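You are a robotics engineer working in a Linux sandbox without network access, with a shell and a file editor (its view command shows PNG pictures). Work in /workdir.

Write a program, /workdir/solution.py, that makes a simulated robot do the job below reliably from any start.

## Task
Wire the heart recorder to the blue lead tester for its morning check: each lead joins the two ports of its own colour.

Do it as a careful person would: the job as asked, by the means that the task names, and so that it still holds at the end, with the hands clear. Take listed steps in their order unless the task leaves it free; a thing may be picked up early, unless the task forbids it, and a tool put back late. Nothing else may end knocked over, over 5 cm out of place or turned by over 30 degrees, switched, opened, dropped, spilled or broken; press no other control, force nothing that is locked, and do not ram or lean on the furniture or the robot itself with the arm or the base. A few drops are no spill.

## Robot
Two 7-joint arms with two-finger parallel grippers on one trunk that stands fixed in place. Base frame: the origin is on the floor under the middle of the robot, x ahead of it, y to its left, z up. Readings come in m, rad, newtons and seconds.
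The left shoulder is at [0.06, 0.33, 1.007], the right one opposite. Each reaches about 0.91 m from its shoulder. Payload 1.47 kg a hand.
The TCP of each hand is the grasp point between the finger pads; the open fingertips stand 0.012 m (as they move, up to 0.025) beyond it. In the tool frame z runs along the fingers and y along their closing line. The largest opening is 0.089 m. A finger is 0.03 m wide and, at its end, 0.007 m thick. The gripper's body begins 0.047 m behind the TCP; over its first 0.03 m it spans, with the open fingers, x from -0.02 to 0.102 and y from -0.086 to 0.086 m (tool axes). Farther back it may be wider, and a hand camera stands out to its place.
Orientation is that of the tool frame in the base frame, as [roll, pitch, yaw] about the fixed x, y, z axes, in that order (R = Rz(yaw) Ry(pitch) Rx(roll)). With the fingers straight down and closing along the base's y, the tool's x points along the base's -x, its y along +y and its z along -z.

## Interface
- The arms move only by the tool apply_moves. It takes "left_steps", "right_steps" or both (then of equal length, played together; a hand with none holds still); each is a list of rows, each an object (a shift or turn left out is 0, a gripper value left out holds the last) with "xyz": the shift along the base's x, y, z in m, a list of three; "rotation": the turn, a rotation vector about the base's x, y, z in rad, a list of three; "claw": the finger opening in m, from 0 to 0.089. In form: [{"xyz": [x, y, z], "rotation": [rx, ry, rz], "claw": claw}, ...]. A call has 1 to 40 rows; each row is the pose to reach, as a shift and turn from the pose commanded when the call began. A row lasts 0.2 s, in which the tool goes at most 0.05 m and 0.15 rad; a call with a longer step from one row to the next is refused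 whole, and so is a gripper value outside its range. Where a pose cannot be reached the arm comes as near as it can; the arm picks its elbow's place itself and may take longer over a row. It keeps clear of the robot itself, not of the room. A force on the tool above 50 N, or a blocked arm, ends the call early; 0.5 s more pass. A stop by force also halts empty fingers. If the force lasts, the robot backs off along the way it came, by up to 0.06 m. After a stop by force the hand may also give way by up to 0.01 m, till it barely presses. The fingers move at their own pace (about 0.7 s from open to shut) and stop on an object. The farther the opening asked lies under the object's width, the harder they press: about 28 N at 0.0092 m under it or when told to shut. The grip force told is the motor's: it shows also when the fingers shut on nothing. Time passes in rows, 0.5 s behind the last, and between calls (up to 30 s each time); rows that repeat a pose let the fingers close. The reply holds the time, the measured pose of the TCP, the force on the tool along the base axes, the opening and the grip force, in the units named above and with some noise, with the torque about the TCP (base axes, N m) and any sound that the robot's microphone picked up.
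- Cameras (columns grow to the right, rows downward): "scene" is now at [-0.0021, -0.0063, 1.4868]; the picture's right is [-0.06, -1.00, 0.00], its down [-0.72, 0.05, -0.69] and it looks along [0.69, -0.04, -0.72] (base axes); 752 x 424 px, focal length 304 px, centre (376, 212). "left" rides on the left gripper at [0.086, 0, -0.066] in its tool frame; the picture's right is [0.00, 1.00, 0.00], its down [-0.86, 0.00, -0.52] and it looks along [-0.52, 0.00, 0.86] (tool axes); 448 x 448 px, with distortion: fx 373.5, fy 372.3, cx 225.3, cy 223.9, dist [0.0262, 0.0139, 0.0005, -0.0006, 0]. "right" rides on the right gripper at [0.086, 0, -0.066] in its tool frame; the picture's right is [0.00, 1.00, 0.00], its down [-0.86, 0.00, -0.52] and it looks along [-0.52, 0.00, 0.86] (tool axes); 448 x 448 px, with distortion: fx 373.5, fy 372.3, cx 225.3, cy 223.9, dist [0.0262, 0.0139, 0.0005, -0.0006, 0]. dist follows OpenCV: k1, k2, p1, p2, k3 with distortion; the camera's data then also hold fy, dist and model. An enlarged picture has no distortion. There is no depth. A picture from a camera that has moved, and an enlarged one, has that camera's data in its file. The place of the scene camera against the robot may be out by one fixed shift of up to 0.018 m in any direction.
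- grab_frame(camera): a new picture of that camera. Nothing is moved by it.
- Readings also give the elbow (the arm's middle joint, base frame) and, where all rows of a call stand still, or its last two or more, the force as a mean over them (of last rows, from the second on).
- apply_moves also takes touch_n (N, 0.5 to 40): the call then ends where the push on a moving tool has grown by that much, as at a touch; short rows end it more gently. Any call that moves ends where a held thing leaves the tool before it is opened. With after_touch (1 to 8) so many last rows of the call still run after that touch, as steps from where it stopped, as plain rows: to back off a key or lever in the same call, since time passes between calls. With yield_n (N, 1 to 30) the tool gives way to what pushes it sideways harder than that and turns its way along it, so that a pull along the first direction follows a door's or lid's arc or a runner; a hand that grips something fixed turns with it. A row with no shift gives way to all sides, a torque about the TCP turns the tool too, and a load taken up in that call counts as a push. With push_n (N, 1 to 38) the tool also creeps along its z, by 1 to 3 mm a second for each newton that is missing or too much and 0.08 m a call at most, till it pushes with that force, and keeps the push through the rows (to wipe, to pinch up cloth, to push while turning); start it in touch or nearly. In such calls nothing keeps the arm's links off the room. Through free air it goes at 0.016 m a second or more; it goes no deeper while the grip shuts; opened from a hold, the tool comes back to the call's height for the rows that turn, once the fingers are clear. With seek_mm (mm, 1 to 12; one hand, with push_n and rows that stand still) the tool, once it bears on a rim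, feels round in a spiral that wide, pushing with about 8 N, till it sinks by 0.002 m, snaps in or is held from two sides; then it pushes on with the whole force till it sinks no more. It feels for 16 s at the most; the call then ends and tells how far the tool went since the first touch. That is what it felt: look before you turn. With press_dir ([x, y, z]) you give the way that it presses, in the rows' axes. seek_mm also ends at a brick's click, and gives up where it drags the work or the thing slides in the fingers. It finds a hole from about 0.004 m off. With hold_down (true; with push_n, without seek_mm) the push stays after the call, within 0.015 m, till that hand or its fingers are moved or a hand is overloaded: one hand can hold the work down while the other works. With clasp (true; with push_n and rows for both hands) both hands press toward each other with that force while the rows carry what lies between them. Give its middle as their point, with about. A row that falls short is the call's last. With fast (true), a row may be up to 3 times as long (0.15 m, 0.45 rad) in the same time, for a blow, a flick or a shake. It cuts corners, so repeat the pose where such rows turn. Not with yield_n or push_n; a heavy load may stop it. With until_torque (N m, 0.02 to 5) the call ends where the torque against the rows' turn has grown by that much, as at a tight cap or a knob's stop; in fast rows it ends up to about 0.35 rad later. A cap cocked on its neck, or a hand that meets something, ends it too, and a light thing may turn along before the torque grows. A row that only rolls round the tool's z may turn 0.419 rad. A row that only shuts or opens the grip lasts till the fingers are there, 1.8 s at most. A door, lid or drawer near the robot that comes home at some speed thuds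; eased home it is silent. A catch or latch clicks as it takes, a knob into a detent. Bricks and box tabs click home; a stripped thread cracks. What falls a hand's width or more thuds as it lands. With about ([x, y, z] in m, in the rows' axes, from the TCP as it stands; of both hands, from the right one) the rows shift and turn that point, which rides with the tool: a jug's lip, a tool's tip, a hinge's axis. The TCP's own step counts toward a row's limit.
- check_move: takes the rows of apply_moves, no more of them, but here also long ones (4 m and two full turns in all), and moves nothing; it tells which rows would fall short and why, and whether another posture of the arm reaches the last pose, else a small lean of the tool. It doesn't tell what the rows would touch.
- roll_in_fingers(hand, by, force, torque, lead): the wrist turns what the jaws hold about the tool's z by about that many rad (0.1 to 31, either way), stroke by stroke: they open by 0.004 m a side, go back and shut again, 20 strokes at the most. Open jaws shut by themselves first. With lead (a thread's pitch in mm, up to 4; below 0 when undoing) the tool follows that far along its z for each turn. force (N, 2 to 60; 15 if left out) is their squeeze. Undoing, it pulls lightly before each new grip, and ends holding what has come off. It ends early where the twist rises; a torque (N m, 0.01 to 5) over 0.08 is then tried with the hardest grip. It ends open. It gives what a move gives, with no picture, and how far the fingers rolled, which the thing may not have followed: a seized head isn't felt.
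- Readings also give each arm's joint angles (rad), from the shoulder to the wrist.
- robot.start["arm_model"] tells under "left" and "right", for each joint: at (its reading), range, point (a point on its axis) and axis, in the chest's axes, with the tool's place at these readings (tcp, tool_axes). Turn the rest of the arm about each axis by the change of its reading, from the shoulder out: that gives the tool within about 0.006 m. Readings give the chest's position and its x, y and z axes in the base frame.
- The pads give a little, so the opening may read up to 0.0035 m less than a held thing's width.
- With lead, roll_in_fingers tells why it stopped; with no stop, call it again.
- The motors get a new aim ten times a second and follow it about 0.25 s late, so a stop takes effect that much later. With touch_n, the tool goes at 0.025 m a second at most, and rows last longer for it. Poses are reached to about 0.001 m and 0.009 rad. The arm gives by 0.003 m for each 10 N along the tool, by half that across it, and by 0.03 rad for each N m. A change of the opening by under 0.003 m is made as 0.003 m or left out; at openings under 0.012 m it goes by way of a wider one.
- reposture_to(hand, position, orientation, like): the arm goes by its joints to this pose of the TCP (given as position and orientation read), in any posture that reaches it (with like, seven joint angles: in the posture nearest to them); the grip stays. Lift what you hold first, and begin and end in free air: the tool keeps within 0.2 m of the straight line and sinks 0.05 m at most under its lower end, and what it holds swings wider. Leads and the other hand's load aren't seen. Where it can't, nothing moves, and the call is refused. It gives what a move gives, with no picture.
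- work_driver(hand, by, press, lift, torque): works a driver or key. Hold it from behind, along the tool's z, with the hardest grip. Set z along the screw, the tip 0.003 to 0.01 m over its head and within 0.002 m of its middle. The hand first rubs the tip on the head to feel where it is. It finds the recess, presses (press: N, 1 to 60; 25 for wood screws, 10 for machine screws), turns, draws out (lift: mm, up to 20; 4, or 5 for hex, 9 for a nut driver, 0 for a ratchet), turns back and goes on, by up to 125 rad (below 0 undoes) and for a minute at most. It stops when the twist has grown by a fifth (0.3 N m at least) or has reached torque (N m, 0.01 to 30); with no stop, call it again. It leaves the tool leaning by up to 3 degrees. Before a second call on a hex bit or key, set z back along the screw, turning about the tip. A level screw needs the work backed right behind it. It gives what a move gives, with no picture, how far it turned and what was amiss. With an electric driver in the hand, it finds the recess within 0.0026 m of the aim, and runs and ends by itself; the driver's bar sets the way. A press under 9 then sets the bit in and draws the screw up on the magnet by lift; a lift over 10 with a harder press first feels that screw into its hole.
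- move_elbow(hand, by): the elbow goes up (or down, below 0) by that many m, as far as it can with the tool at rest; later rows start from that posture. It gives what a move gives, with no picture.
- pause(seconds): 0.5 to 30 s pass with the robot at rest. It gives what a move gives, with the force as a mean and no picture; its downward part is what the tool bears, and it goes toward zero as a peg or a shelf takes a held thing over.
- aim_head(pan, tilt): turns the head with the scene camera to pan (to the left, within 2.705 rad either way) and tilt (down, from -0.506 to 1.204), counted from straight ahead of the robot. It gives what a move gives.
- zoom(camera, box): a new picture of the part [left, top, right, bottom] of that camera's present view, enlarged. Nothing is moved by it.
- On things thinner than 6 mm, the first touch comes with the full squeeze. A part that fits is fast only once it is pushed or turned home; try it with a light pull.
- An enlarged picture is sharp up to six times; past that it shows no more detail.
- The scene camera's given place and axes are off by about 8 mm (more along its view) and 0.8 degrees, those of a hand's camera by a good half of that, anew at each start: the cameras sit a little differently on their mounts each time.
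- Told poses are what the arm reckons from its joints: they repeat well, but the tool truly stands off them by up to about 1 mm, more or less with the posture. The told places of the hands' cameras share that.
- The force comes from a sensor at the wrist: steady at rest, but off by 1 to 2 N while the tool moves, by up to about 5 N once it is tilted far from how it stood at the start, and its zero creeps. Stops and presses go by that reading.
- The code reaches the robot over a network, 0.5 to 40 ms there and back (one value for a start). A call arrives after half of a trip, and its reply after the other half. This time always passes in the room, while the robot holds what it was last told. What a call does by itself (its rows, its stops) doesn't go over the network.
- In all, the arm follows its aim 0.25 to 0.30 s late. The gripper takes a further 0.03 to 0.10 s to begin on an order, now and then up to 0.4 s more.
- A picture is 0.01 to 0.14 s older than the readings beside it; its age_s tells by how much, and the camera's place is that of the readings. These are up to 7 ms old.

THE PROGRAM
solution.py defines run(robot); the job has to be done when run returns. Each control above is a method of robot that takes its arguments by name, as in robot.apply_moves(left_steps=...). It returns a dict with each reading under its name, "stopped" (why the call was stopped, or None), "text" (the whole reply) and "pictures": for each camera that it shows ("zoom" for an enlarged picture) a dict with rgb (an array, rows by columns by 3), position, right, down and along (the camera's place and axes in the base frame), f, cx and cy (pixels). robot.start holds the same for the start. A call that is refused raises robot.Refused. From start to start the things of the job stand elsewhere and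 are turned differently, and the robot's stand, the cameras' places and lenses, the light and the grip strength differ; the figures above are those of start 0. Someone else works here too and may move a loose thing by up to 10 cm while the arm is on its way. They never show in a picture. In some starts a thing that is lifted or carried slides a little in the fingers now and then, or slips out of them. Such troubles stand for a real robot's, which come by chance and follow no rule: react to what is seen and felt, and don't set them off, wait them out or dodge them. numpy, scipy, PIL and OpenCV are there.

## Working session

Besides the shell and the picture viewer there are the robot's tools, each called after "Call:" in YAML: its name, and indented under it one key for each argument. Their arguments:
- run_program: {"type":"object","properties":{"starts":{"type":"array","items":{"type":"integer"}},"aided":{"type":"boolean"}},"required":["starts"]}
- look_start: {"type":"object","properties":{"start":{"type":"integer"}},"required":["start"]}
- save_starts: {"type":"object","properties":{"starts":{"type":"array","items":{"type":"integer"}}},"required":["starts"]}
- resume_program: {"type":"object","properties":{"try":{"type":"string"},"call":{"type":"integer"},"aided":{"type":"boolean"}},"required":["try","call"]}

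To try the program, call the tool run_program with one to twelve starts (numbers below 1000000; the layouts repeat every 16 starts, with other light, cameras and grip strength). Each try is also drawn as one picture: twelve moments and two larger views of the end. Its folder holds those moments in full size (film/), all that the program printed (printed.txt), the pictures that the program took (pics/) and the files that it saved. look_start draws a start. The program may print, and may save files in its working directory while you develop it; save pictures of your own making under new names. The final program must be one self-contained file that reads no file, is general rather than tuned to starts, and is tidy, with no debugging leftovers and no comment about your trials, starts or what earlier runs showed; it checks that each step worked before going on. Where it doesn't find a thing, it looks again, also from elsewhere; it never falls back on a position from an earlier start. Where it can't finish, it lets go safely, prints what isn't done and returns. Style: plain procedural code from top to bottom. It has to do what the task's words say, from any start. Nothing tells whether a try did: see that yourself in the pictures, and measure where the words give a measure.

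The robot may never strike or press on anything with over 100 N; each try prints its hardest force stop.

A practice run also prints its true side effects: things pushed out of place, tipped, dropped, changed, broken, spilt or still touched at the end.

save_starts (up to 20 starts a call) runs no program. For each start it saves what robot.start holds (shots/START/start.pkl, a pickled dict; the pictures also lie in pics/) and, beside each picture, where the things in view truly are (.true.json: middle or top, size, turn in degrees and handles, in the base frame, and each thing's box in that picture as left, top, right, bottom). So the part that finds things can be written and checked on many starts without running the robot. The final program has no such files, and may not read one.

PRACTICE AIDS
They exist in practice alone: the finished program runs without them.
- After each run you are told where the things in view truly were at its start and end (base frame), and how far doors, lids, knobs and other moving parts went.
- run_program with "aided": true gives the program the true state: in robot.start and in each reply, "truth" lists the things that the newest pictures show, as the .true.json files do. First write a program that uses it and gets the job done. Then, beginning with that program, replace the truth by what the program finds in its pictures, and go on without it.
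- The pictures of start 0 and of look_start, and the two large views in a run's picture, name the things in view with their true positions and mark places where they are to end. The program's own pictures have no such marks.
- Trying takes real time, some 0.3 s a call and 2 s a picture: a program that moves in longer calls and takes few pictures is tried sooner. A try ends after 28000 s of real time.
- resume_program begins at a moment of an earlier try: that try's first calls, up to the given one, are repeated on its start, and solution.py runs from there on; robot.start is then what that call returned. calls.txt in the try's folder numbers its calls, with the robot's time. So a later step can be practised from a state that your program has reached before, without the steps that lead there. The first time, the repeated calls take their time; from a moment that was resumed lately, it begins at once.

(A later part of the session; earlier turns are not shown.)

```bash
cd /workdir && cat src/10_head.py src/20_motion.py src/30_camera.py
```

```text
"""Wire the heart recorder to the lead tester: each lead joins the two ports of its own colour.

The right hand does the work. It leans back so that its camera looks straight down on the plug
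that it holds. Lengths are in m, forces in N and angles in rad; `job` is a dict with the robot,
its last reply and what has been found so far.
"""
import itertools

import cv2
import numpy as np
from scipy.ndimage import median_filter
from scipy.optimize import least_squares
from scipy.spatial.transform import Rotation

UP = np.array([0.0, 0.0, 1.0])
COLOURS = ("red", "green", "black", "white")
# What tells each colour from its surroundings, as weights on the logarithms of red, green and blue.
TINTS = np.array([[2.5, -2.5, 0], [-2.5, 2.5, 0], [-1.2, -1.2, -1.2], [1.2, 1.2, 1.2]], np.float32).T

# The bench and the two devices. The bench's height is only where the search begins; it is measured.
USUAL_BENCH = 0.74
RECORDER_SIZE = np.array([0.24, 0.21, 0.085])
TESTER_SIZE = np.array([0.14, 0.186, 0.085])
PORT_HEIGHT = 0.042
PORT_PITCH = 0.042
DISC_RADIUS = 0.013

# A plug, measured along its axis from the middle of its body.
PLUG_RADIUS = 0.006
PLUG_WIDTHS = (0.0110, 0.0137)
PIN_TIP = 0.028
# Patches that its colour fills and leaves bare from above: rear, front, right and left edge in mm.
PLUG_FILLS = ((-14, 14, 2, 6), (-14, 14, -6, -2), (9, 14, -5, 5), (-14, -9, -5, 5), (-30, -14, -2, 2))
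PLUG_LEAVES = ((-14, 14, 6, 10), (-14, 14, -10, -6), (14, 20, 2.5, 7), (14, 20, -7, -2.5),
               (-22, -14, 4, 8), (-22, -14, -8, -4), (29, 35, -3, 3))

# The cable: a lead's longest span, the span that leaves it slack, and the patches for a stretch of it.
CABLE_RADIUS = 0.002
LEAD_LENGTH = 0.45
SLACK_SPAN = 0.33
CABLE_FILLS = ((-14, 0, -1.2, 1.2), (0, 14, -1.2, 1.2))
CABLE_LEAVES = ((-14, 14, 3.5, 6.5), (-14, 14, -6.5, -3.5))

# The push on a plug, one that doesn't shove the light tester along, and the twist under which a tight pin still goes in.
PUSH = 11.5
LIGHT_PUSH = 8.5
TWIST = np.radians(18)
# How far the pin may go on once it is held by its port, and how far aside, before the device must have given way.
MOST_DEPTH = 0.011
MOST_DRIFT = 0.0045
# How far the hand may roll about the pin with its camera still above the device.
MOST_ROLL = np.radians(48)
# A pull on a lead that shows it is tight, well under what would drag a device.
TAUT = 5

# The hand. It leans more or less than usual only to reach what lies close to a device.
LEAN = np.radians(40)
LOW_LEAN = np.radians(60)
STEEP_LEAN = np.radians(10)
WIDE_OPEN = 0.089
EMPTY_GAP = 0.001
WRIST_BACK = 0.28
# How far the arm may pass its right bound for a moment, still well short of the wall.
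OVERSHOOT = 0.045
# Heights of the TCP over the bench that clear the devices, going straight and swinging, and its height over a grasp.
SAFE_HEIGHT = 0.13
SWING_HEIGHT = 0.19
HOVER = 0.105
# Turns of the hand against what it takes: those that hold a plug squarely, and all of them.
SQUARE_TWISTS = np.radians(np.arange(-24, 25, 8))
TWISTS = np.radians(np.arange(-40, 41, 8))
# The fingers' lowest corner in tool axes, how far that is below the TCP, and how far a held plug's middle is ahead of each.
FINGER_CORNER = np.array([-0.015, 0, 0.0249])
FINGER_DROP = 0.0287
PINCH_BACK = 0.0066
BODY_AHEAD = 0.011
FINGERTIP = np.array([0.0150, 0, 0.0239])
# The force that grows on a blocked hand for each m that it is told to go: ahead, to the left and up.
STIFFNESS = np.array([[2400, 400, -800], [200, 1100, -100], [-700, -200, 1400]])
# Its cross-sections: place along the tool's z, lowest x and half of the width with shut fingers.
HAND_SECTIONS = np.array([(-0.125, -0.057, 0.053), (-0.086, -0.057, 0.053), (-0.080, -0.020, 0.053), (-0.043, -0.020, 0.053),
                          (-0.035, -0.016, 0.031), (-0.021, -0.016, 0.018), (0.014, -0.016, 0.014), (0.025, -0.016, 0.007)])
# The underside of its camera's bracket.
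BRACKET = np.array(list(itertools.product(np.linspace(0.025, 0.102, 6), (-0.03, 0, 0.03), [-0.047])))

# Where the hand looks down from, counted from the bench between the two rows of ports.
NEAR_STATIONS = ((-0.21, 0.17, 0.25), (-0.21, -0.02, 0.25), (-0.21, -0.21, 0.25))
FAR_STATIONS = ((-0.27, 0.08, 0.22), (-0.27, -0.12, 0.22), (-0.15, 0.30, 0.25), (-0.12, 0.08, 0.22), (-0.12, -0.12, 0.22),
                (-0.15, -0.28, 0.25))


# ---------------------------------------------------------------- moving the arm

def level_axes(heading):
    """Columns: ahead along the heading, to its left, up."""
    return Rotation.from_euler("z", heading).as_matrix()


def leaning(heading, lean=LEAN):
    """Tool axes with the fingers pointing down and ahead, and the camera above their tips."""
    sin, cos = np.sin(lean), np.cos(lean)
    return level_axes(heading) @ np.array([[cos, 0, sin], [0, -1, 0], [sin, 0, -cos]])


def tool_pose(job):
    reply = job["reply"]
    return np.array(reply["right_position"]), Rotation.from_euler("xyz", reply["right_orientation"]).as_matrix()


def hand_heading(job):
    tool = tool_pose(job)[1]
    return np.arctan2(tool[0, 1], -tool[1, 1])


def felt_force(job):
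    return np.array(job["reply"].get("right_mean force", job["reply"]["right_force"]))


def hand_points(opening):
    """Points all through the lower part of the hand, in tool axes."""
    z = np.linspace(HAND_SECTIONS[0, 0], HAND_SECTIONS[-1, 0], 26)[:, None, None]
    lowest, half_width = (np.interp(z, HAND_SECTIONS[:, 0], HAND_SECTIONS[:, column]) for column in (1, 2))
    x = np.linspace(0, 1, 5)[:, None] * (0.016 - lowest) + lowest
    y = np.linspace(-1, 1, 13) * (half_width + opening / 2)
    return np.vstack([np.stack(np.broadcast_arrays(x, y, z), -1).reshape(-1, 3), BRACKET])


def joint_angles(job):
    return np.array(job["reply"]["right_joint angles"])


def arm_places(job, joints):
    """TCP, tool axes and elbow at these joint angles, and how far the elbow and its housing stay from their right bound."""
    model = job["robot"].start["arm_model"]["right"]
    turns = Rotation.from_rotvec(np.array(model["axis"]) * (joints - model["at"])[:, None]).as_matrix()
    axes, origin = np.array(job["reply"]["chest axes"]).T, np.array(job["reply"]["chest position"])
    for number, (point, turn) in enumerate(zip(np.array(model["point"]), turns)):
        if number == 3:
            elbow = origin + axes @ point
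            room = elbow[1] - max(0.06, 0.125 * axes[1] @ model["axis"][3]) - job["right bound"]
        origin = origin + axes @ (point - turn @ point)
        axes = axes @ turn
    return origin + axes @ model["tcp"], axes @ np.array(model["tool_axes"]).T, elbow, room


def pose_error(job, joints, position, axes):
    tcp, tool, _, _ = arm_places(job, joints)
    return np.r_[position - tcp, Rotation.from_matrix(axes @ tool.T).as_rotvec()]


def wrist_room(job, position, axes):
    return (position - WRIST_BACK * axes[:, 2])[1] - 0.06 - job["right bound"]


def best_posture(job, position, axes):
    """Joint angles for a pose, with the elbow tucked in and the forearm untwisted; None if out of reach.

    The second joint keeps its sign, so that the elbow never swings out on the way between two such postures.
    """
    def misfit(joints):
        tcp, tool, elbow, room = arm_places(job, joints)
        return np.r_[1000 * (tcp - position), 300 * Rotation.from_matrix(tool @ axes.T).as_rotvec(),
                     60 * min(0, room), 60 * max(0, elbow[1] + 0.16),
                     2 * (joints[1] * np.sin(joints[2]) + 0.2), 1.5 * joints[4], 10 * max(0, abs(joints[6]) - 2.7)]

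    if wrist_room(job, position, axes) < 0:
        return None
    low, high = np.array(job["robot"].start["arm_model"]["right"]["range"]).T
    bearing = np.arctan2(position[1] + 0.33, position[0] - 0.06)
    twist = (bearing - np.arctan2(axes[1, 0], axes[0, 0]) + np.pi) % (2 * np.pi) - np.pi
    low[1], low[3], low[4], high[4] = 0.1, 0.8, -1.3, 1.3
    seed = np.clip([bearing + 0.8, 0.5, -0.8, 2.0, 0, 0.3, twist], low + 0.05, high - 0.05)
    fit = least_squares(misfit, seed, bounds=(low + 0.02, high - 0.02), xtol=1e-4, ftol=1e-4, max_nfev=80)
    return fit.x if np.linalg.norm(fit.fun[:6]) < 1 and fit.cost < 6 and arm_places(job, fit.x)[3] > -OVERSHOOT else None


def follow(job, joints, position, axes):
    """Joint angles after a straight move to a pose, which turns the joints as little as it can.

    None if the arm would near the wall or a joint would whirl.
    """
    least = min(-OVERSHOOT, arm_places(job, joints)[3] - 0.002)
    for remaining in range(12, 0, -1):
        error = pose_error(job, joints, position, axes)
        slopes = np.array([error - pose_error(job, joints + change, position, axes) for change in 1e-4 * np.eye(7)]).T / 1e-4
        turns = np.linalg.pinv(slopes) @ error / remaining
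        joints = joints + turns
        if arm_places(job, joints)[3] < least or np.abs(turns).max() > 0.3:
            return None
    return joints if wrist_room(job, position, axes) > -OVERSHOOT else None


def off_wall(job, position, axes):
    """This place, or one a little to its left, that a straight move takes the hand to with the arm clear of the wall; or None."""
    places = (position + [0, left, 0] for left in (0, 0.04, 0.08, 0.12))
    return next((place for place in places if follow(job, joint_angles(job), place, axes) is not None), None)


def in_reach(job, position, heading, lean=LEAN):
    return best_posture(job, position, leaning(heading, lean)) is not None


def can_sink_to(job, position, heading, lean=LEAN):
    """Whether the hand can hover over a leaning pose and sink to it."""
    axes = leaning(heading, lean)
    joints = best_posture(job, position + HOVER * UP, axes)
    return joints is not None and in_reach(job, position, heading, lean) and follow(job, joints, position, axes) is not None


def play(job, rows, **options):
    """Move the right hand through these rows. Tells if nothing stopped it.

    It listens for a plug that snaps home, and for the other end of the lead in hand popping loose.
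    """
    job["reply"] = job["robot"].apply_moves(right_steps=rows, **options)
    job["snapped"] |= "snap" in job["reply"]["text"]
    for panel in job["panels"] if "heard: pop" in job["reply"]["text"] else []:
        if job["lead"] in panel["plugged"]:
            panel["plugged"][job["lead"]] = False
    return not job["reply"]["stopped"]


def nudge(job, shift, turn=(0, 0, 0), step=0.03, rest=0, claw=None, **options):
    """Shift and turn the tool along a straight line, in rows no longer than `step`."""
    count = int(np.clip(np.ceil(max(np.linalg.norm(shift) / step, np.linalg.norm(turn) / 0.12)), 1, 40 - rest))
    rows = []
    for part in np.minimum(np.arange(1, count + rest + 1) / count, 1):
        rows.append({"xyz": (part * np.array(shift)).tolist(), "rotation": (part * np.array(turn)).tolist()})
        if claw is not None:
            rows[-1]["claw"] = min(float(claw), WIDE_OPEN)
    return play(job, rows, **options)


def glide(job, position, axes, **options):
    """Go straight to a nearby pose. Tells if nothing stopped the hand."""
    here, tool = tool_pose(job)
    return nudge(job, position - here, Rotation.from_matrix(axes @ tool.T).as_rotvec(), **options)


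def set_claw(job, opening):
    nudge(job, (0, 0, 0), claw=opening)


def swing(job, position, axes, joints):
    """Go to a pose in free air by the joints. Tells if it went."""
    try:
        job["reply"] = job["robot"].reposture_to(
            hand="right", position=position.tolist(), like=joints.tolist(),
            orientation=Rotation.from_matrix(axes).as_euler("xyz").tolist())
    except job["robot"].Refused:
        return False
    return not job["reply"]["stopped"]


def swing_way(job, joints):
    """The places of the arm along a swing to these joint angles."""
    return [arm_places(job, angles) for angles in np.linspace(joint_angles(job), joints, 9)]


def tuck_elbow(job, position, axes):
    """Bring the arm back to its best posture, in swings so small that the TCP hardly leaves its place."""
    def misfit(joints, near):
        tcp, _, _, room = arm_places(job, joints)
        return np.r_[1000 * (tcp - position), 30 * min(0, room), joints - near]

    best = best_posture(job, position, axes)
    if best is None or np.abs(best - joint_angles(job)).max() < 0.15:
        return
    stray = max(np.linalg.norm(tcp - position) for tcp, _, _, _ in swing_way(job, best))
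    for near in np.linspace(joint_angles(job), best, int(np.sqrt(stray / 0.02)) + 2)[1:-1]:
        joints = least_squares(misfit, near, args=(near,)).x
        swing(job, position, arm_places(job, joints)[1], joints)
    swing(job, position, axes, best)


def waypoints(job, position, heading, length, lean=LEAN):
    """Evenly spaced leaning poses from here to there, the last of them included."""
    here, start = tool_pose(job)[0], hand_heading(job)
    count = int(np.ceil(max(np.linalg.norm(position - here), 0.2 * abs(heading - start), 0.001) / length))
    return [(here + part * (position - here), leaning(start + part * (heading - start), lean))
            for part in np.arange(1, count + 1) / count]


def tow(job, position, axes, slack):
    """Go straight to a nearby pose slowly, giving way at once if a lead pulls tight or snags. Tells if it got there."""
    before = tool_pose(job)[0]
    if glide(job, position, axes, touch_n=TAUT) and np.linalg.norm(felt_force(job) - slack) < TAUT + 2:
        tuck_elbow(job, position, axes)
        return True
    back = before - tool_pose(job)[0]
    nudge(job, back * min(1, 0.02 / (np.linalg.norm(back) + 1e-6)), touch_n=TAUT)
    return False


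def haul(job, position, heading):
    """Tow what is held to a leaning pose, going round where the arm would near the wall. Tells if it got there."""
    slack = felt_force(job)
    for _ in range(12):
        (goal, axes), *rest = waypoints(job, position, heading, 0.1)
        place = off_wall(job, goal, axes)
        if place is None or not tow(job, place, axes, slack):
            return False
        if not rest and np.allclose(place, position):
            return True
    return False


def rise(job):
    """Go up to where the hand can swing freely. Tells if no lead held it down."""
    slack, here = felt_force(job), tool_pose(job)[0]
    top = np.r_[here[:2], job["bench"] + SWING_HEIGHT]
    for goal, axes in waypoints(job, top, hand_heading(job), 0.1) if here[2] < top[2] - 0.005 else []:
        place = off_wall(job, goal, axes)
        if not tow(job, goal if place is None else place, axes, slack):
            return False
    return True


def hop(job, position, axes):
    """Swing the free hand to a pose. Where it would sag down to the devices, swing higher up and come straight down. Tells if it went."""
    joints = best_posture(job, position, axes)
    if joints is None:
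        return False
    if min((tcp + hand_points(WIDE_OPEN) @ tool.T)[:, 2].min() for tcp, tool, _, _ in swing_way(job, joints)) > job["bench"] + 0.095:
        return swing(job, position, axes, joints)
    high = np.r_[position[:2], max(position[2], job["bench"] + SWING_HEIGHT)]
    joints = follow(job, joints, high, axes)
    return joints is not None and rise(job) and swing(job, high, axes, joints) and glide(job, position, axes, touch_n=4)


def travel(job, position, heading, lean=LEAN):
    """Go to a leaning pose with a free hand, in hops that keep near the straight line. Tells if it got there."""
    went = in_reach(job, position, heading, lean)
    for pose in waypoints(job, position, heading, 0.2, lean) if went else []:
        went = hop(job, *pose)
        if not went and job["reply"]["stopped"]:
            break
    return went


def ready_arms(job):
    """Park the left arm. Turn the right shoulder over into its working posture, far from the wall on the right."""
    shift = np.array([0.33, 0.38, 1.12]) - job["reply"]["left_position"]
    count = int(np.linalg.norm(shift) / 0.04) + 1
    job["reply"] = job["robot"].apply_moves(
        left_steps=[{"xyz": (shift * row / count).tolist()} for row in range(1, count + 1)])
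    pose = np.array([0.50, 0.08, 1.02]), leaning(0)
    joints = best_posture(job, *pose)
    if joint_angles(job)[1] < 0:
        swing(job, *pose, np.r_[joints[0] - np.pi, -joints[1], joints[2] + np.pi, joints[3:]])
    swing(job, *pose, joints)


# ---------------------------------------------------------------- the hand's camera

def view_from(picture):
    """A picture as logarithms of its colours, with its camera's data."""
    return {"log": np.log(picture["rgb"].astype(np.float32) + 6), "position": np.array(picture["position"]),
            "axes": np.array([picture["right"], picture["down"], picture["along"]]).T,
            "focal": np.array([picture["f"], picture.get("fy", picture["f"])]),
            "centre": np.array([picture["cx"], picture["cy"]]) - 0.5, "dist": picture.get("dist", np.zeros(5))}


def take_view(job):
    return view_from(job["robot"].grab_frame(camera="right")["pictures"]["right"])


def project(mount, view, points):
    """Pixels of points. `mount` is how the camera sits off its told place: a shift and a turn in its axes."""
    turn = Rotation.from_rotvec(mount[3:]).as_matrix()
    local = (points - view["position"] - view["axes"] @ mount[:3]) @ (view["axes"] @ turn)
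    x, y = np.moveaxis(local[..., :2] / np.maximum(local[..., 2:], 1e-3), -1, 0)
    k1, k2, p1, p2, _ = view["dist"]
    square = np.minimum(x * x + y * y, 2)
    gain = 1 + square * (k1 + k2 * square) + 2 * (p1 * y + p2 * x)
    return np.stack([x * gain + p2 * square, y * gain + p1 * square], -1) * view["focal"] + view["centre"]


def colours_at(job, view, points):
    """Log colours seen at a 2-D array of points; NaN outside the picture."""
    pixels = project(job["mount"], view, points).astype(np.float32)
    return cv2.remap(view["log"], pixels, None, cv2.INTER_LINEAR, borderValue=(np.nan,) * 3)


def grid(origin, first, second):
    """The points origin + first[i] + second[j]."""
    return origin + first[:, None] + second[None, :]


def steps(direction, reach, step):
    """Evenly spaced shifts along a direction, to either side of zero."""
    count = round(reach / step)
    return np.outer(np.arange(-count, count + 1) * step, direction)


def outline_scores(job, view, centres, outline, margin):
    """For each place of a grid and each colour, up to 1: how well a patch of that colour has this outline.

    The outline is a list of points from its centre, each with the direction out of the patch.
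    """
    total = np.zeros(centres.shape[:2] + (len(COLOURS),), np.float32)
    for point, outward in outline:
        inner, outer = (colours_at(job, view, centres + point + way * margin * outward) for way in (-1, 1))
        total += np.tanh(np.nan_to_num(inner - outer) @ TINTS)
    return total / len(outline)


def fit_outline(job, view, centre, plane, reach, outline, colour):
    """Slide an outline in a plane onto a patch of that colour. Gives its centre and its score."""
    for reach, step, margin in ((reach, 0.001, 0.0018), (0.002, 0.00025, 0.001)):
        centres = grid(centre, steps(plane[0], reach, step), steps(plane[1], reach, step))
        scores = outline_scores(job, view, centres, outline, margin)[..., COLOURS.index(colour)]
        if scores.max() < 0.05:
            return centre, 0
        near = np.linalg.norm(centres - centres.reshape(-1, 3)[scores.argmax()], axis=-1) < 2 * margin
        weights = np.maximum(scores - 0.85 * scores.max(), 0) * near
        centre = np.tensordot(weights, centres, 2) / weights.sum()
    return centre, scores.max()


def fingertip_sighting(job, view):
    """Where the tips of the shut fingers are, and the pixel at which they show."""
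    position, tool = tool_pose(job)
    right, down, _ = view["axes"].T
    outline = [(side * 0.0065 * right + back * down, side * right) for side in (-1, 1) for back in (0.002, 0.003, 0.004)]
    outline += [(side * across * right, -down) for side in (-1, 1) for across in (0.003, 0.004, 0.005)]
    seen, _ = fit_outline(job, view, position + tool @ FINGERTIP, (right, down), 0.016, outline, "black")
    return view, position + tool @ FINGERTIP, project(job["mount"], view, seen)
```

```bash
cd /workdir && cat src/50_plugs.py src/60_grasp.py
```

```text
# ---------------------------------------------------------------- finding the plugs

def device_box(panel):
    """An origin, level axes and the two corners of the device in them."""
    low = np.array([0, -panel["size"][1] / 2, -PORT_HEIGHT])
    return panel["middle"], level_axes(panel["heading"]), low, low + panel["size"]


def obstacles(job):
    """The boxes of the devices and of the plugs in their ports."""
    return [device_box(panel) for panel in job["panels"]] + [
        (port_place(panel, colour), level_axes(panel["heading"]), np.array([-0.05, -0.007, -0.007]), np.array([0, 0.007, 0.007]))
        for panel in job["panels"] for colour in panel["plugged"]]


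def lead_shares(colours, bare, step):
    """How much of each lead's colour a map shows, against the bench's own colour at the bare places around."""
    weights = np.where(bare, 1, 1e-4).astype(np.float32)[..., None].repeat(3, -1)
    around = cv2.GaussianBlur(colours * weights, None, 0.012 / step) / cv2.GaussianBlur(weights, None, 0.012 / step)
    coarse = cv2.resize(np.where(bare[..., None], colours, around), None, fx=step / 0.003, fy=step / 0.003, interpolation=cv2.INTER_AREA)
    ground = cv2.resize(cv2.medianBlur((coarse * 45).astype(np.uint8), 17) / np.float32(45), bare.shape[::-1])
    red, green, blue = np.moveaxis(colours - ground, -1, 0)
    plain = np.clip(1.4 - 3 * np.abs(red - green), 0, 1)
    shares = [(red - green - 0.1) / 0.5, (green - red - 0.1) / 0.5,
              plain * np.minimum((-blue - 0.03) / 0.12, (0.8 * blue - red - 0.15) / 0.2),
              plain * np.minimum((blue + 0.08) / 0.12, (1.1 * blue - red - 0.02) / 0.15)]
    return np.clip(np.stack(shares, -1), 0, 1).astype(np.float32)


def bench_map(job, view, middle, reach, step):
    """The bench from above, at the height of a lying plug: how much of each lead's colour it shows where."""
    origin = np.r_[middle[:2], job["bench"] + PLUG_RADIUS]
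    points = grid(origin, steps([1, 0, 0], reach[0], step), steps([0, 1, 0], reach[1], step))
    colours = colours_at(job, view, points)
    pixels = project(job["mount"], view, points)
    behind_fingers = (pixels[..., 1] > 280) & (np.abs(pixels[..., 0] - view["centre"][0]) > 120)
    hidden = (behind_fingers | np.isnan(colours[..., 0])).astype(np.uint8)
    for place, axes, low, high in obstacles(job):
        corners = place + np.array(list(itertools.product(*zip(low, high)))) @ axes.T
        outline = cv2.convexHull(project(job["mount"], view, corners).astype(np.int32))
        shape = cv2.fillConvexPoly(np.zeros(view["log"].shape[:2], np.uint8), outline, 1)
        hidden |= cv2.remap(shape, pixels.astype(np.float32), None, cv2.INTER_NEAREST)
    seen = hidden == 0
    seen[[0, -1]] = seen[:, [0, -1]] = False
    shares = lead_shares(np.nan_to_num(colours), seen, step)
    covered = cv2.dilate(shares[..., :3].max(-1), np.ones((round(0.007 / step),) * 2)) > 0.5
    shares = lead_shares(np.nan_to_num(colours), seen & ~covered, step) * seen[..., None]
    return {"view": view, "points": points, "step": step, "seen": seen, "shares": shares,
            "clutter": np.where(seen[..., None], shares, np.float32(0.2))}


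def colours_on(bench, points):
    """How much of each lead's colour lies at a 2-D array of points; what wasn't seen counts a little."""
    cells = ((points - bench["points"][0, 0])[..., 1::-1] / bench["step"]).astype(np.float32)
    return cv2.remap(bench["clutter"], cells, None, cv2.INTER_LINEAR, borderValue=(0.2,) * len(COLOURS))


def clutter_at(bench, points, own=None):
    return colours_on(bench, points)[..., [colour != own for colour in COLOURS]].max(-1)


def patch_masks(patches, heading, step):
    """A mask for each of these patches about a point of a map, turned to a heading."""
    ahead, left, _ = level_axes(heading).T
    points = grid(0, steps([1, 0, 0], 0.036, step), steps([0, 1, 0], 0.036, step))
    along, across = points @ ahead, points @ left
    rear, front, right, left = np.array(patches).T[..., None, None] / 1000
    depth = np.minimum.reduce([along - rear, front - along, across - right, left - across])
    inside = np.clip(depth / step + 0.5, 0, 1).astype(np.float32)
    return inside / inside.sum((1, 2), keepdims=True)


def find_shapes(bench, colours, fills, leaves, count):
    """Things on a map of the bench that fill some patches and leave others bare: colour, middle, heading and a score up to 1."""
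    headings = np.radians(np.arange(-180, 180, 5))
    parts = [(patch_masks(fills, heading, bench["step"]), patch_masks(leaves, heading, bench["step"])) for heading in headings]
    found = []
    for colour in colours:
        share = bench["shares"][..., COLOURS.index(colour)]
        fits = np.array([cv2.filter2D(share, -1, filled.mean(0) - bare.mean(0)) for filled, bare in parts])
        for _ in range(count):
            turn, i, j = np.unravel_index(fits.argmax(), fits.shape)
            if fits.max() < 0.15:
                break
            distance = np.linalg.norm(bench["points"] - bench["points"][i, j], axis=-1)
            turns = (turn + np.arange(-3, 4)) % len(headings)
            weights = np.maximum(fits[turns][:, distance < 0.004] / fits.max() - 0.8, 0)
            weights /= weights.sum()
            patch = cv2.getRectSubPix(share, parts[0][0].shape[1:], (float(j), float(i)))
            filled, bare = (np.tensordot(masks, patch, 2) for masks in parts[turn])
            found.append({"colour": colour, "middle": weights.sum(0) @ bench["points"][distance < 0.004],
                          "heading": headings[turn] + weights.sum(1) @ np.radians(np.arange(-15, 16, 5)),
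                          "score": (filled.min() - bare.max()) / (0.3 + 0.7 * filled.max()), "bench": bench})
            if not bench["seen"][distance < 0.019].all():
                found[-1]["score"] /= 2
            fits[:, distance < 0.02] = 0
    return [thing for thing in found if thing["score"] > 0.1]


def find_plugs(bench, colours):
    """The plugs on a map of the bench, each with the middle of its body and the heading of its pin."""
    return [dict(plug, radius=PLUG_RADIUS, span=0) for plug in find_shapes(bench, colours, PLUG_FILLS, PLUG_LEAVES, 6)]


def find_stretches(bench, colour):
    """The clear, straight stretches of a lead's cable on a map."""
    return [stretch for stretch in find_shapes(bench, [colour], CABLE_FILLS, CABLE_LEAVES, 20) if stretch["score"] > 0.45]


def trace_cable(bench, plug):
    """Follow a plug's cable over a map, straight across crossings: its points and headings, by their span from the plug."""
    point, heading = plug["middle"] - 0.02 * level_axes(plug["heading"])[:, 0], plug["heading"]
    turns, trace, gaps = np.radians(np.arange(-36, 37, 3)), {}, 0
    for span in np.arange(0.025, 0.18, 0.005):
        ways = -np.array([level_axes(heading + turn)[:, 0] for turn in turns])
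        shares = colours_on(bench, point + ways[:, None] * np.linspace(0.003, 0.015, 7)[:, None])[..., COLOURS.index(plug["colour"])]
        best = np.argmax(shares.mean(1) - 0.25 * np.abs(turns))
        gaps = gaps + 1 if shares[best].mean() < 0.22 else 0
        if gaps > 3:
            break
        point, heading = point + 0.005 * ways[best], heading + turns[best]
        trace[span] = point, heading
    return trace


def stretches_behind(job, bench, plug):
    """The clear stretches of this plug's cable, each heading for it and placed as it lies, lower than a plug.

    One that can't be traced from the plug counts as far from it, and as heading away from the lead's root.
    Just in front of that root the cable hangs in the air.
    """
    trace, stretches = trace_cable(bench, plug), []
    for stretch in find_stretches(bench, plug["colour"]):
        sight = stretch["middle"] - bench["view"]["position"]
        middle = stretch["middle"] + sight * (CABLE_RADIUS - PLUG_RADIUS) / sight[2]
        away = middle - lead_root(job, plug["colour"])
        span, heading = 0.17 + np.linalg.norm(middle - plug["middle"]) / 2, np.arctan2(away[1], away[0])
        for traced, (point, way) in trace.items():
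            if np.linalg.norm(point - stretch["middle"]) < 0.005 and abs(np.cos(way - stretch["heading"])) > 0.8:
                span, heading = traced, way
        if (span in trace or np.linalg.norm(away[:2] + [0.06, 0]) > 0.05) and span < 0.27 and middle[0] > job["edge"] + 0.008:
            heading = stretch["heading"] + np.pi * (np.cos(heading - stretch["heading"]) < 0)
            stretches.append(dict(stretch, middle=middle, heading=heading, radius=CABLE_RADIUS, span=span))
    return stretches


def sits_in_port(job, views, panel, colour):
    """Whether the plug of this colour stands out of its port. Where these views don't show it, look from nearer."""
    port, axes = port_place(panel, colour), level_axes(panel["heading"])
    ahead, left, _ = axes.T
    outline = [(side * PLUG_RADIUS * left - back * ahead, side * left) for side in (-1, 1) for back in (0.012, 0.017, 0.022, 0.027)]
    centres = grid(port, steps(ahead, 0.004, 0.002), steps(left, 0.006, 0.001))
    nearer = (take_view(job) for aside in (0, 0.06, -0.06) if travel(job, port + axes @ [-0.10, aside, 0.14], panel["heading"]))
    return any(outline_scores(job, view, centres, outline, 0.002)[..., COLOURS.index(colour)].max() > 0.55
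               for view in itertools.chain(views, nearer))


def front_edge(job, benches):
    """How far ahead the bench begins: the first change of colour that runs right across, coming from the devices."""
    points = grid(np.r_[between_panels(job)[:2] - [0.2, 0], job["bench"]], steps([-1, 0, 0], 0.1, 0.002), steps([0, 1, 0], 0.2, 0.004))
    rows = np.ma.median(np.ma.masked_invalid(np.hstack([colours_at(job, bench["view"], points) for bench in benches])), axis=1)
    rows = median_filter(rows.filled(0), (15, 1), mode="nearest")[rows.count(axis=1) > 0]
    changes = np.linalg.norm(rows[5:] - rows[:-5], axis=1)
    return points[4 + np.argmax(changes > 0.45 * changes.max()), 0, 0]


def between_panels(job):
    return np.mean([panel["middle"] for panel in job["panels"]], axis=0)


def survey(job, stations):
    """Look down on the bench in front of the devices, from each station. Follows the devices and gives a map for each picture."""
    set_claw(job, WIDE_OPEN)
    middle = np.r_[between_panels(job)[:2], job["bench"]]
    places = sorted((middle + station for station in stations), key=lambda place: np.linalg.norm(place - tool_pose(job)[0]))
    views = [take_view(job) for place in places if any(travel(job, place + shift, 0) for shift in ([0, 0, 0], [0.02, 0.04, 0]))]
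    for panel in job["panels"] if views else []:
        track_panel(job, views, panel)
    return [bench_map(job, view, view["position"] + [0.08, 0, 0], (0.16, 0.24), 0.0015) for view in views]


def open_panels(job, colour):
    return [panel for panel in job["panels"] if colour not in panel["plugged"]]


def pointed_at(plug):
    """How far to the left a plug points."""
    return plug["middle"][1] + 0.15 * np.sin(plug["heading"])


def panel_for(job, plug):
    """The device for this end of a lead, of those that still lack its colour: the one that it points to more than the other end."""
    ends = [pointed_at(end) for end in job["plugs"] if end["colour"] == plug["colour"] and end["score"] > 0.35]
    divide = np.mean(ends) if len(ends) == 2 else between_panels(job)[1]
    return open_panels(job, plug["colour"])[0 if pointed_at(plug) > divide else -1]


def lead_root(job, colour):
    """The port that holds this lead, or else the place between the devices."""
    return next((port_place(panel, colour) for panel in job["panels"] if colour in panel["plugged"]), between_panels(job))


def loose_plugs(job, benches):
    """The likeliest plugs on these maps, no more of a colour than it has open ports."""
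    colours = [colour for colour in COLOURS if open_panels(job, colour)]
    plugs = []
    for plug in sorted((plug for bench in benches for plug in find_plugs(bench, colours)), key=lambda plug: -plug["score"]):
        alike = [other for other in plugs if other["colour"] == plug["colour"]]
        if (plug["score"] > 0.2 and len(alike) < len(open_panels(job, plug["colour"]))
                and np.linalg.norm(plug["middle"] - lead_root(job, plug["colour"])) < LEAD_LENGTH
                and all(np.linalg.norm(other["middle"] - plug["middle"]) > 0.025 for other in alike)):
            plugs.append(plug)
    return plugs


def look_closely(job, plug):
    """Find a plug again from just above it, trying several sides against glare. None if it isn't there."""
    heading = np.clip(plug["heading"], -np.pi / 2, np.pi / 2)
    best = {"score": 0.25}
    for shift in ((-0.035, 0, 0.125), (0.02, 0, 0.125), (-0.035, 0.06, 0.135), (-0.035, -0.06, 0.135)):
        if not travel(job, plug["middle"] + level_axes(heading) @ shift, heading):
            continue
        bench = bench_map(job, take_view(job), plug["middle"], (0.09, 0.09), 0.001)
        best = max([best] + find_plugs(bench, [plug["colour"]]), key=lambda found: found["score"])
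        if best["score"] > 0.45:
            break
    return best if "middle" in best else None


# ---------------------------------------------------------------- taking a plug up and laying it down

def distance_to(box, points):
    """How far these points stay from a box, coming from above."""
    place, axes, low, high = box
    local = (points - place) @ axes
    return np.linalg.norm(np.maximum(np.maximum(low - local, 0) * [1, 1, 0], local - high), axis=1).min()


def clearance(job, points):
    return min(distance_to(box, points) for box in obstacles(job))


def tries_at(job, place, reach=0.012):
    """How often a go at this place, or at each of these, has come to nothing."""
    return sum(np.linalg.norm((place - tried)[..., :2], axis=-1) < reach for tried in job["tried"])


def plan_grasp(job, thing, twist, lean):
    """A grasp of a plug or of a stretch of cable, with the hand turned by `twist` against it.

    The cost grows with all that is in the way; from 100 on, the hand doesn't fit.
    """
    heading = (thing["heading"] + twist + np.pi) % (2 * np.pi) - np.pi
    axis, beside, _ = level_axes(thing["heading"]).T
    ahead, left, _ = level_axes(heading).T
    radius, backwards = thing["radius"], np.cos(twist) < 0
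    square = radius == PLUG_RADIUS and np.cos(twist) > 0.9 and lean == LEAN
    pinch = np.r_[thing["middle"][:2], job["bench"]] - square * PINCH_BACK * axis
    position = pinch - leaning(heading, lean) @ FINGER_CORNER
    opening = 2 * (radius / abs(np.cos(twist)) + 2 * radius * abs(np.tan(twist)) + 0.0035)
    room = clearance(job, position + hand_points(opening) @ leaning(heading, lean).T)
    flat = 0.01 * (lean == STEEP_LEAN)
    ground = grid(pinch + flat * ahead, steps(ahead, 0.007 + flat, 0.001), steps(left, opening / 2 + 0.008, 0.001))
    under_fingers = np.abs((ground - pinch) @ beside) > radius + 0.002
    clutter = np.maximum(clutter_at(thing["bench"], ground, thing["colour"])[under_fingers] - 0.3, 0).sum() / 8
    cost = (min(clutter, 8 + clutter / 4) + 5 * abs(np.sin(twist)) + 6 * (not square) + 14 * backwards + 2 * (lean != LEAN)
            + 150 * thing["span"] + 15 * min(tries_at(job, pinch), 3) + 300 * max(0, 0.012 - room) + 100 * (room < 0.003))
    return {"position": position, "heading": heading, "lean": lean, "opening": opening, "pinch": pinch, "radius": radius,
            "span": thing["span"], "backwards": backwards, "square": square, "clutter": clutter, "cost": cost}


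def square_grasps(job, plug):
    return [plan_grasp(job, plug, twist, LEAN) for twist in SQUARE_TWISTS]


def all_grasps(job, thing):
    """Grasps from behind and from the front; a plug may also be taken steeply."""
    leans = [LEAN, LOW_LEAN] + [STEEP_LEAN] * (thing["radius"] == PLUG_RADIUS)
    return [plan_grasp(job, thing, twist + turn, lean) for twist in TWISTS for turn in (0, np.pi) for lean in leans]


def cable_grasps(job, benches, plug):
    """Grasps on the cable behind a plug; those on a coarser map cost more."""
    return [dict(grasp, cost=grasp["cost"] + 4000 * bench["step"])
            for bench in benches for stretch in stretches_behind(job, bench, plug) for grasp in all_grasps(job, stretch)]


def best_grasp(job, grasps):
    """The cheapest of these grasps that fits and is within the arm's reach, or None."""
    for grasp in sorted(grasps, key=lambda grasp: grasp["cost"])[:60]:
        if grasp["cost"] < 100 and can_sink_to(job, grasp["position"], grasp["heading"], grasp["lean"]):
            return grasp
    return None


def finger_reach(opening):
    """How far the fingers reach along the tool's z, less than when they hold a plug: they draw back as they open."""
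    return -0.013 * (opening ** 2 - (2 * PLUG_RADIUS) ** 2) / WIDE_OPEN ** 2


def touch_down(job, depth):
    """Sink slowly till the fingers touch. Gives the height of their tips, or None if nothing was felt."""
    if nudge(job, -depth * UP, step=0.0015, touch_n=2.5):
        return None
    position, tool = tool_pose(job)
    return position[2] + tool[2] @ (FINGER_CORNER + [0, 0, finger_reach(held_width(job))])


def bare_places(job, benches):
    """Places for the hand to touch the bench at, the barest first: clear of the devices, in reach and well apart."""
    spots = [(clutter_at(bench, grid(spot, steps([1, 0, 0], 0.012, 0.001), steps([0, 1, 0], 0.018, 0.001))).sum(), spot)
             for panel in job["panels"] for bench in benches
             for spot in grid(panel["middle"] - level_axes(panel["heading"])[:, 0] * 0.09, steps([1, 0, 0], 0.04, 0.01),
                              steps([0, 1, 0], 0.06, 0.01)).reshape(-1, 3)]
    places = []
    for _, spot in sorted(spots, key=lambda entry: entry[0])[:300]:
        place = np.r_[spot[:2], job["bench"] + FINGER_DROP]
        if (len(places) < 5 and all(np.linalg.norm(place - other) > 0.035 for other in places)
                and clearance(job, place + hand_points(0.02) @ leaning(0).T) > 0.02 and can_sink_to(job, place, 0)):
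            places.append(place)
    return places


def feel_bench(job, benches):
    """Touch the bench till two places agree on its height. All that the camera saw stands higher or lower by what this shows."""
    set_claw(job, 2 * PLUG_RADIUS)
    heights = []
    for place in bare_places(job, benches):
        if travel(job, place + HOVER * UP, 0):
            height = touch_down(job, 0.04) if nudge(job, (0.02 - HOVER) * UP, touch_n=3) else None
            nudge(job, HOVER * UP)
            heights = sorted(heights + [height] * (height is not None))
        if len(heights) > 1 and heights[1] - heights[0] < 0.0015:
            break
    else:
        return False
    lift = np.mean(heights[:2]) - job["bench"]
    job["bench"] += lift
    job["mount"][:3] += lift * UP @ benches[0]["view"]["axes"]
    for panel in job["panels"]:
        panel["middle"][2] += lift
    return True


def held_width(job):
    return job["reply"]["right_finger_gap"]


def take_hold(job, grasp):
    """Pinch a plug or a cable where it lies. Gives "firm" for a hold fit to plug with, "loose" for a lesser one, or None."""
    axes = leaning(grasp["heading"], grasp["lean"])
    set_claw(job, grasp["opening"])
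    if not travel(job, grasp["position"] + HOVER * UP, grasp["heading"], grasp["lean"]):
        return None
    if not glide(job, grasp["position"] + 0.018 * UP, axes, touch_n=4):
        return None
    glide(job, grasp["position"] + 0.016 * UP, axes, rest=1)
    height = touch_down(job, 0.022)
    if height is None or height > job["bench"] + 0.009:
        return None
    on_bench = height < job["bench"] + 0.002
    nudge(job, (finger_reach(grasp["opening"]) * axes[2, 2] + 0.0008) * UP)
    set_claw(job, 0)
    job["hang"] = tool_pose(job)[0][2] - height - PLUG_RADIUS
    if on_bench and grasp["radius"] == PLUG_RADIUS and held_width(job) > PLUG_WIDTHS[1]:
        on_bench = False
        set_claw(job, grasp["opening"])
        nudge(job, 0.0035 * UP)
        set_claw(job, 0)
    if held_width(job) < max(EMPTY_GAP, 2 * grasp["radius"] - 0.006):
        return None
    return "firm" if on_bench and grasp["square"] and holds_plug(job) else "loose"


def holds_plug(job):
    return PLUG_WIDTHS[0] < held_width(job) < PLUG_WIDTHS[1]


def let_go(job):
    """Open a little, draw the fingers out from under any cable and rise high enough to feel that none hangs on them."""
    set_claw(job, max(held_width(job), 2 * PLUG_RADIUS) + 0.008)
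    nudge(job, tool_pose(job)[1] @ [0.005, 0, -0.031], touch_n=TAUT)
    for _ in range(3):
        if rise(job):
            return
        set_claw(job, 0.008)
        nudge(job, -0.03 * UP, touch_n=TAUT)
        nudge(job, -0.05 * tool_pose(job)[1][:, 2], touch_n=TAUT)
    raise RuntimeError("a lead hangs on the hand")


def carry(job, position, heading):
    """Draw what is held out from under any cable, lift it clear of all in the way and take it to above a pose. Tells if it got there."""
    (here, tool), start, width = tool_pose(job), hand_heading(job), held_width(job)
    body = np.vstack([hand_points(2 * PLUG_RADIUS), steps([1, 0, 0], 0.045, 0.005) @ leaning(0) - FINGER_DROP * UP @ leaning(0)])
    for height in job["bench"] + np.array([0.085, 0.10, SAFE_HEIGHT]):
        path = [np.r_[(here + part * (position - here))[:2], height] + body @ leaning(start + part * (heading - start)).T
                for part in np.linspace(0, 1, 9)]
        if clearance(job, np.vstack(path)) > 0.012:
            break
    back = 0.002 * UP - 0.016 * level_axes(start)[:, 0]
    if here[2] < job["bench"] + FINGER_DROP + 0.01 and clearance(job, here + back + hand_points(width) @ tool.T) > 0.003:
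        nudge(job, back, touch_n=TAUT)
    return (nudge(job, (height - tool_pose(job)[0][2]) * UP, step=0.01, touch_n=TAUT) and held_width(job) > width / 2
            and haul(job, np.r_[position[:2], height], heading) and held_width(job) > width / 2)


def spot_costs(job, benches, plug, spots, heading):
    """How bad each spot is for this plug to lie on: among cables, with its own cable over another plug, or tried before."""
    axis, beside, _ = level_axes(heading).T
    ground = spots[:, None] + grid(-PINCH_BACK * axis, steps(axis, 0.02, 0.002), steps(beside, 0.02, 0.002)).reshape(-1, 3)
    costs = 30 * np.min([clutter_at(bench, ground, plug["colour"]).mean(1) for bench in benches], axis=0)
    trail = spots[:, None] + steps(axis, 0.07, 0.01) - 0.04 * axis
    for other in job["plugs"]:
        if other["colour"] != plug["colour"]:
            costs += 3 * np.clip(2 - np.linalg.norm(trail - other["middle"], axis=-1).min(1) / 0.015, 0, 1)
    return costs + 2 * tries_at(job, spots - PINCH_BACK * axis, 0.02)


def lay_choices(job, benches, plug, grasp):
    """Where to lay the held end of a lead, the best first: on a bare spot, a little outward of its port.

    Gives each as the plug's spot and heading, and as the hand's place and heading.
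    """
    panel = panel_for(job, plug)
    side, (ahead, left, _) = outward(job, panel), level_axes(panel["heading"]).T
    origin = np.r_[panel["middle"][:2], job["bench"] + PLUG_RADIUS]
    goal = max(side * (plug["middle"] - origin) @ left + 0.02, side * (port_place(panel, plug["colour"]) - origin) @ left + 0.045)
    spots = grid(origin - 0.11 * ahead + 0.03 * side * left, steps(ahead, 0.045, 0.0075), steps(left, 0.11, 0.01)).reshape(-1, 3)
    detours = 15 * np.abs(side * (spots - origin) @ left - goal) + 5 * np.abs((spots - plug["middle"]) @ ahead)
    choices = []
    for turn, awkward in ((40, 0), (65, 0), (90, 0), (15, 2), (105, 2), (120, 4)):
        heading = panel["heading"] + side * np.radians(turn)
        hand = heading - side * np.pi * grasp["backwards"]
        pinches = spots - grasp["span"] * level_axes(heading)[:, 0] - PLUG_RADIUS * UP
        strain = np.maximum(np.linalg.norm(pinches - lead_root(job, plug["colour"]), axis=1) + grasp["span"] - SLACK_SPAN, 0)
        costs = spot_costs(job, benches, plug, spots, heading) + detours + 80 * strain + awkward + 0.5 * abs(hand - grasp["heading"])
        for cost, spot, pinch, place in zip(costs, spots, pinches, pinches - leaning(hand) @ FINGER_CORNER):
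            if spot[0] > job["edge"] + 0.035 and pinch[0] > job["edge"] + 0.02:
                choices.append((cost, spot, heading, place, hand))
    return [choice[1:] for choice in sorted(choices, key=lambda choice: choice[0])]


def lay_down(job, benches, plug, grasp):
    """Lay the held end of a lead where the hand gets to now, and can take its plug squarely afterwards."""
    out_of_reach = []
    for spot, heading, position, hand in lay_choices(job, benches, plug, grasp):
        if any(way == heading and np.linalg.norm(place - spot) < 0.018 for place, way in out_of_reach):
            continue
        later = np.r_[spot[:2], job["bench"] + FINGER_DROP] - BODY_AHEAD * level_axes(heading)[:, 0]
        if all(clearance(job, place + hand_points(0.02) @ leaning(way).T) > 0.015 for place, way in ((position, hand), (later, heading))):
            if can_sink_to(job, position, hand) and can_sink_to(job, later, heading):
                carry(job, position, hand)
                break
            out_of_reach.append((spot, heading))
    put_down(job)


def draw_along(job, plug, grasp):
    """Draw a cable that is held far from its plug away from there and to the front, without stretching it from its root."""
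    root, pinch = lead_root(job, plug["colour"]), grasp["pinch"]
    pinches = grid(pinch, steps([1, 0, 0], 0.14, 0.02), steps([0, 1, 0], 0.14, 0.02)).reshape(-1, 3)
    pinches = pinches[(pinches[:, 0] > job["edge"] + 0.025) & (pinches[:, 0] < between_panels(job)[0] - 0.08)]
    pulls = np.linalg.norm(pinches - plug["middle"], axis=1) - np.linalg.norm(pinch - plug["middle"])
    strain = np.maximum(np.linalg.norm(pinches - root, axis=1) - max(SLACK_SPAN - grasp["span"], np.linalg.norm(pinch - root)), 0)
    costs = np.abs(pulls - 0.09) + 5 * strain + 0.4 * pinches[:, 0]
    for goal, hand in itertools.product(pinches[np.argsort(costs)[:30]], (grasp["heading"], grasp["heading"] / 3)):
        position = goal - leaning(hand) @ FINGER_CORNER
        if clearance(job, position + hand_points(0.02) @ leaning(hand).T) > 0.015 and can_sink_to(job, position, hand):
            carry(job, position, hand)
            break
    put_down(job)


def put_down(job):
    """Sink till what is held or the fingers rest on something, and let go."""
    here, tool = tool_pose(job)
    place = off_wall(job, np.r_[here[:2], job["bench"] + FINGER_DROP], tool)
    if held_width(job) > EMPTY_GAP and place is not None:
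        if glide(job, place + 0.015 * UP, tool, step=0.004, touch_n=4):
            touch_down(job, 0.016)
        nudge(job, 0.001 * UP)
    let_go(job)
```

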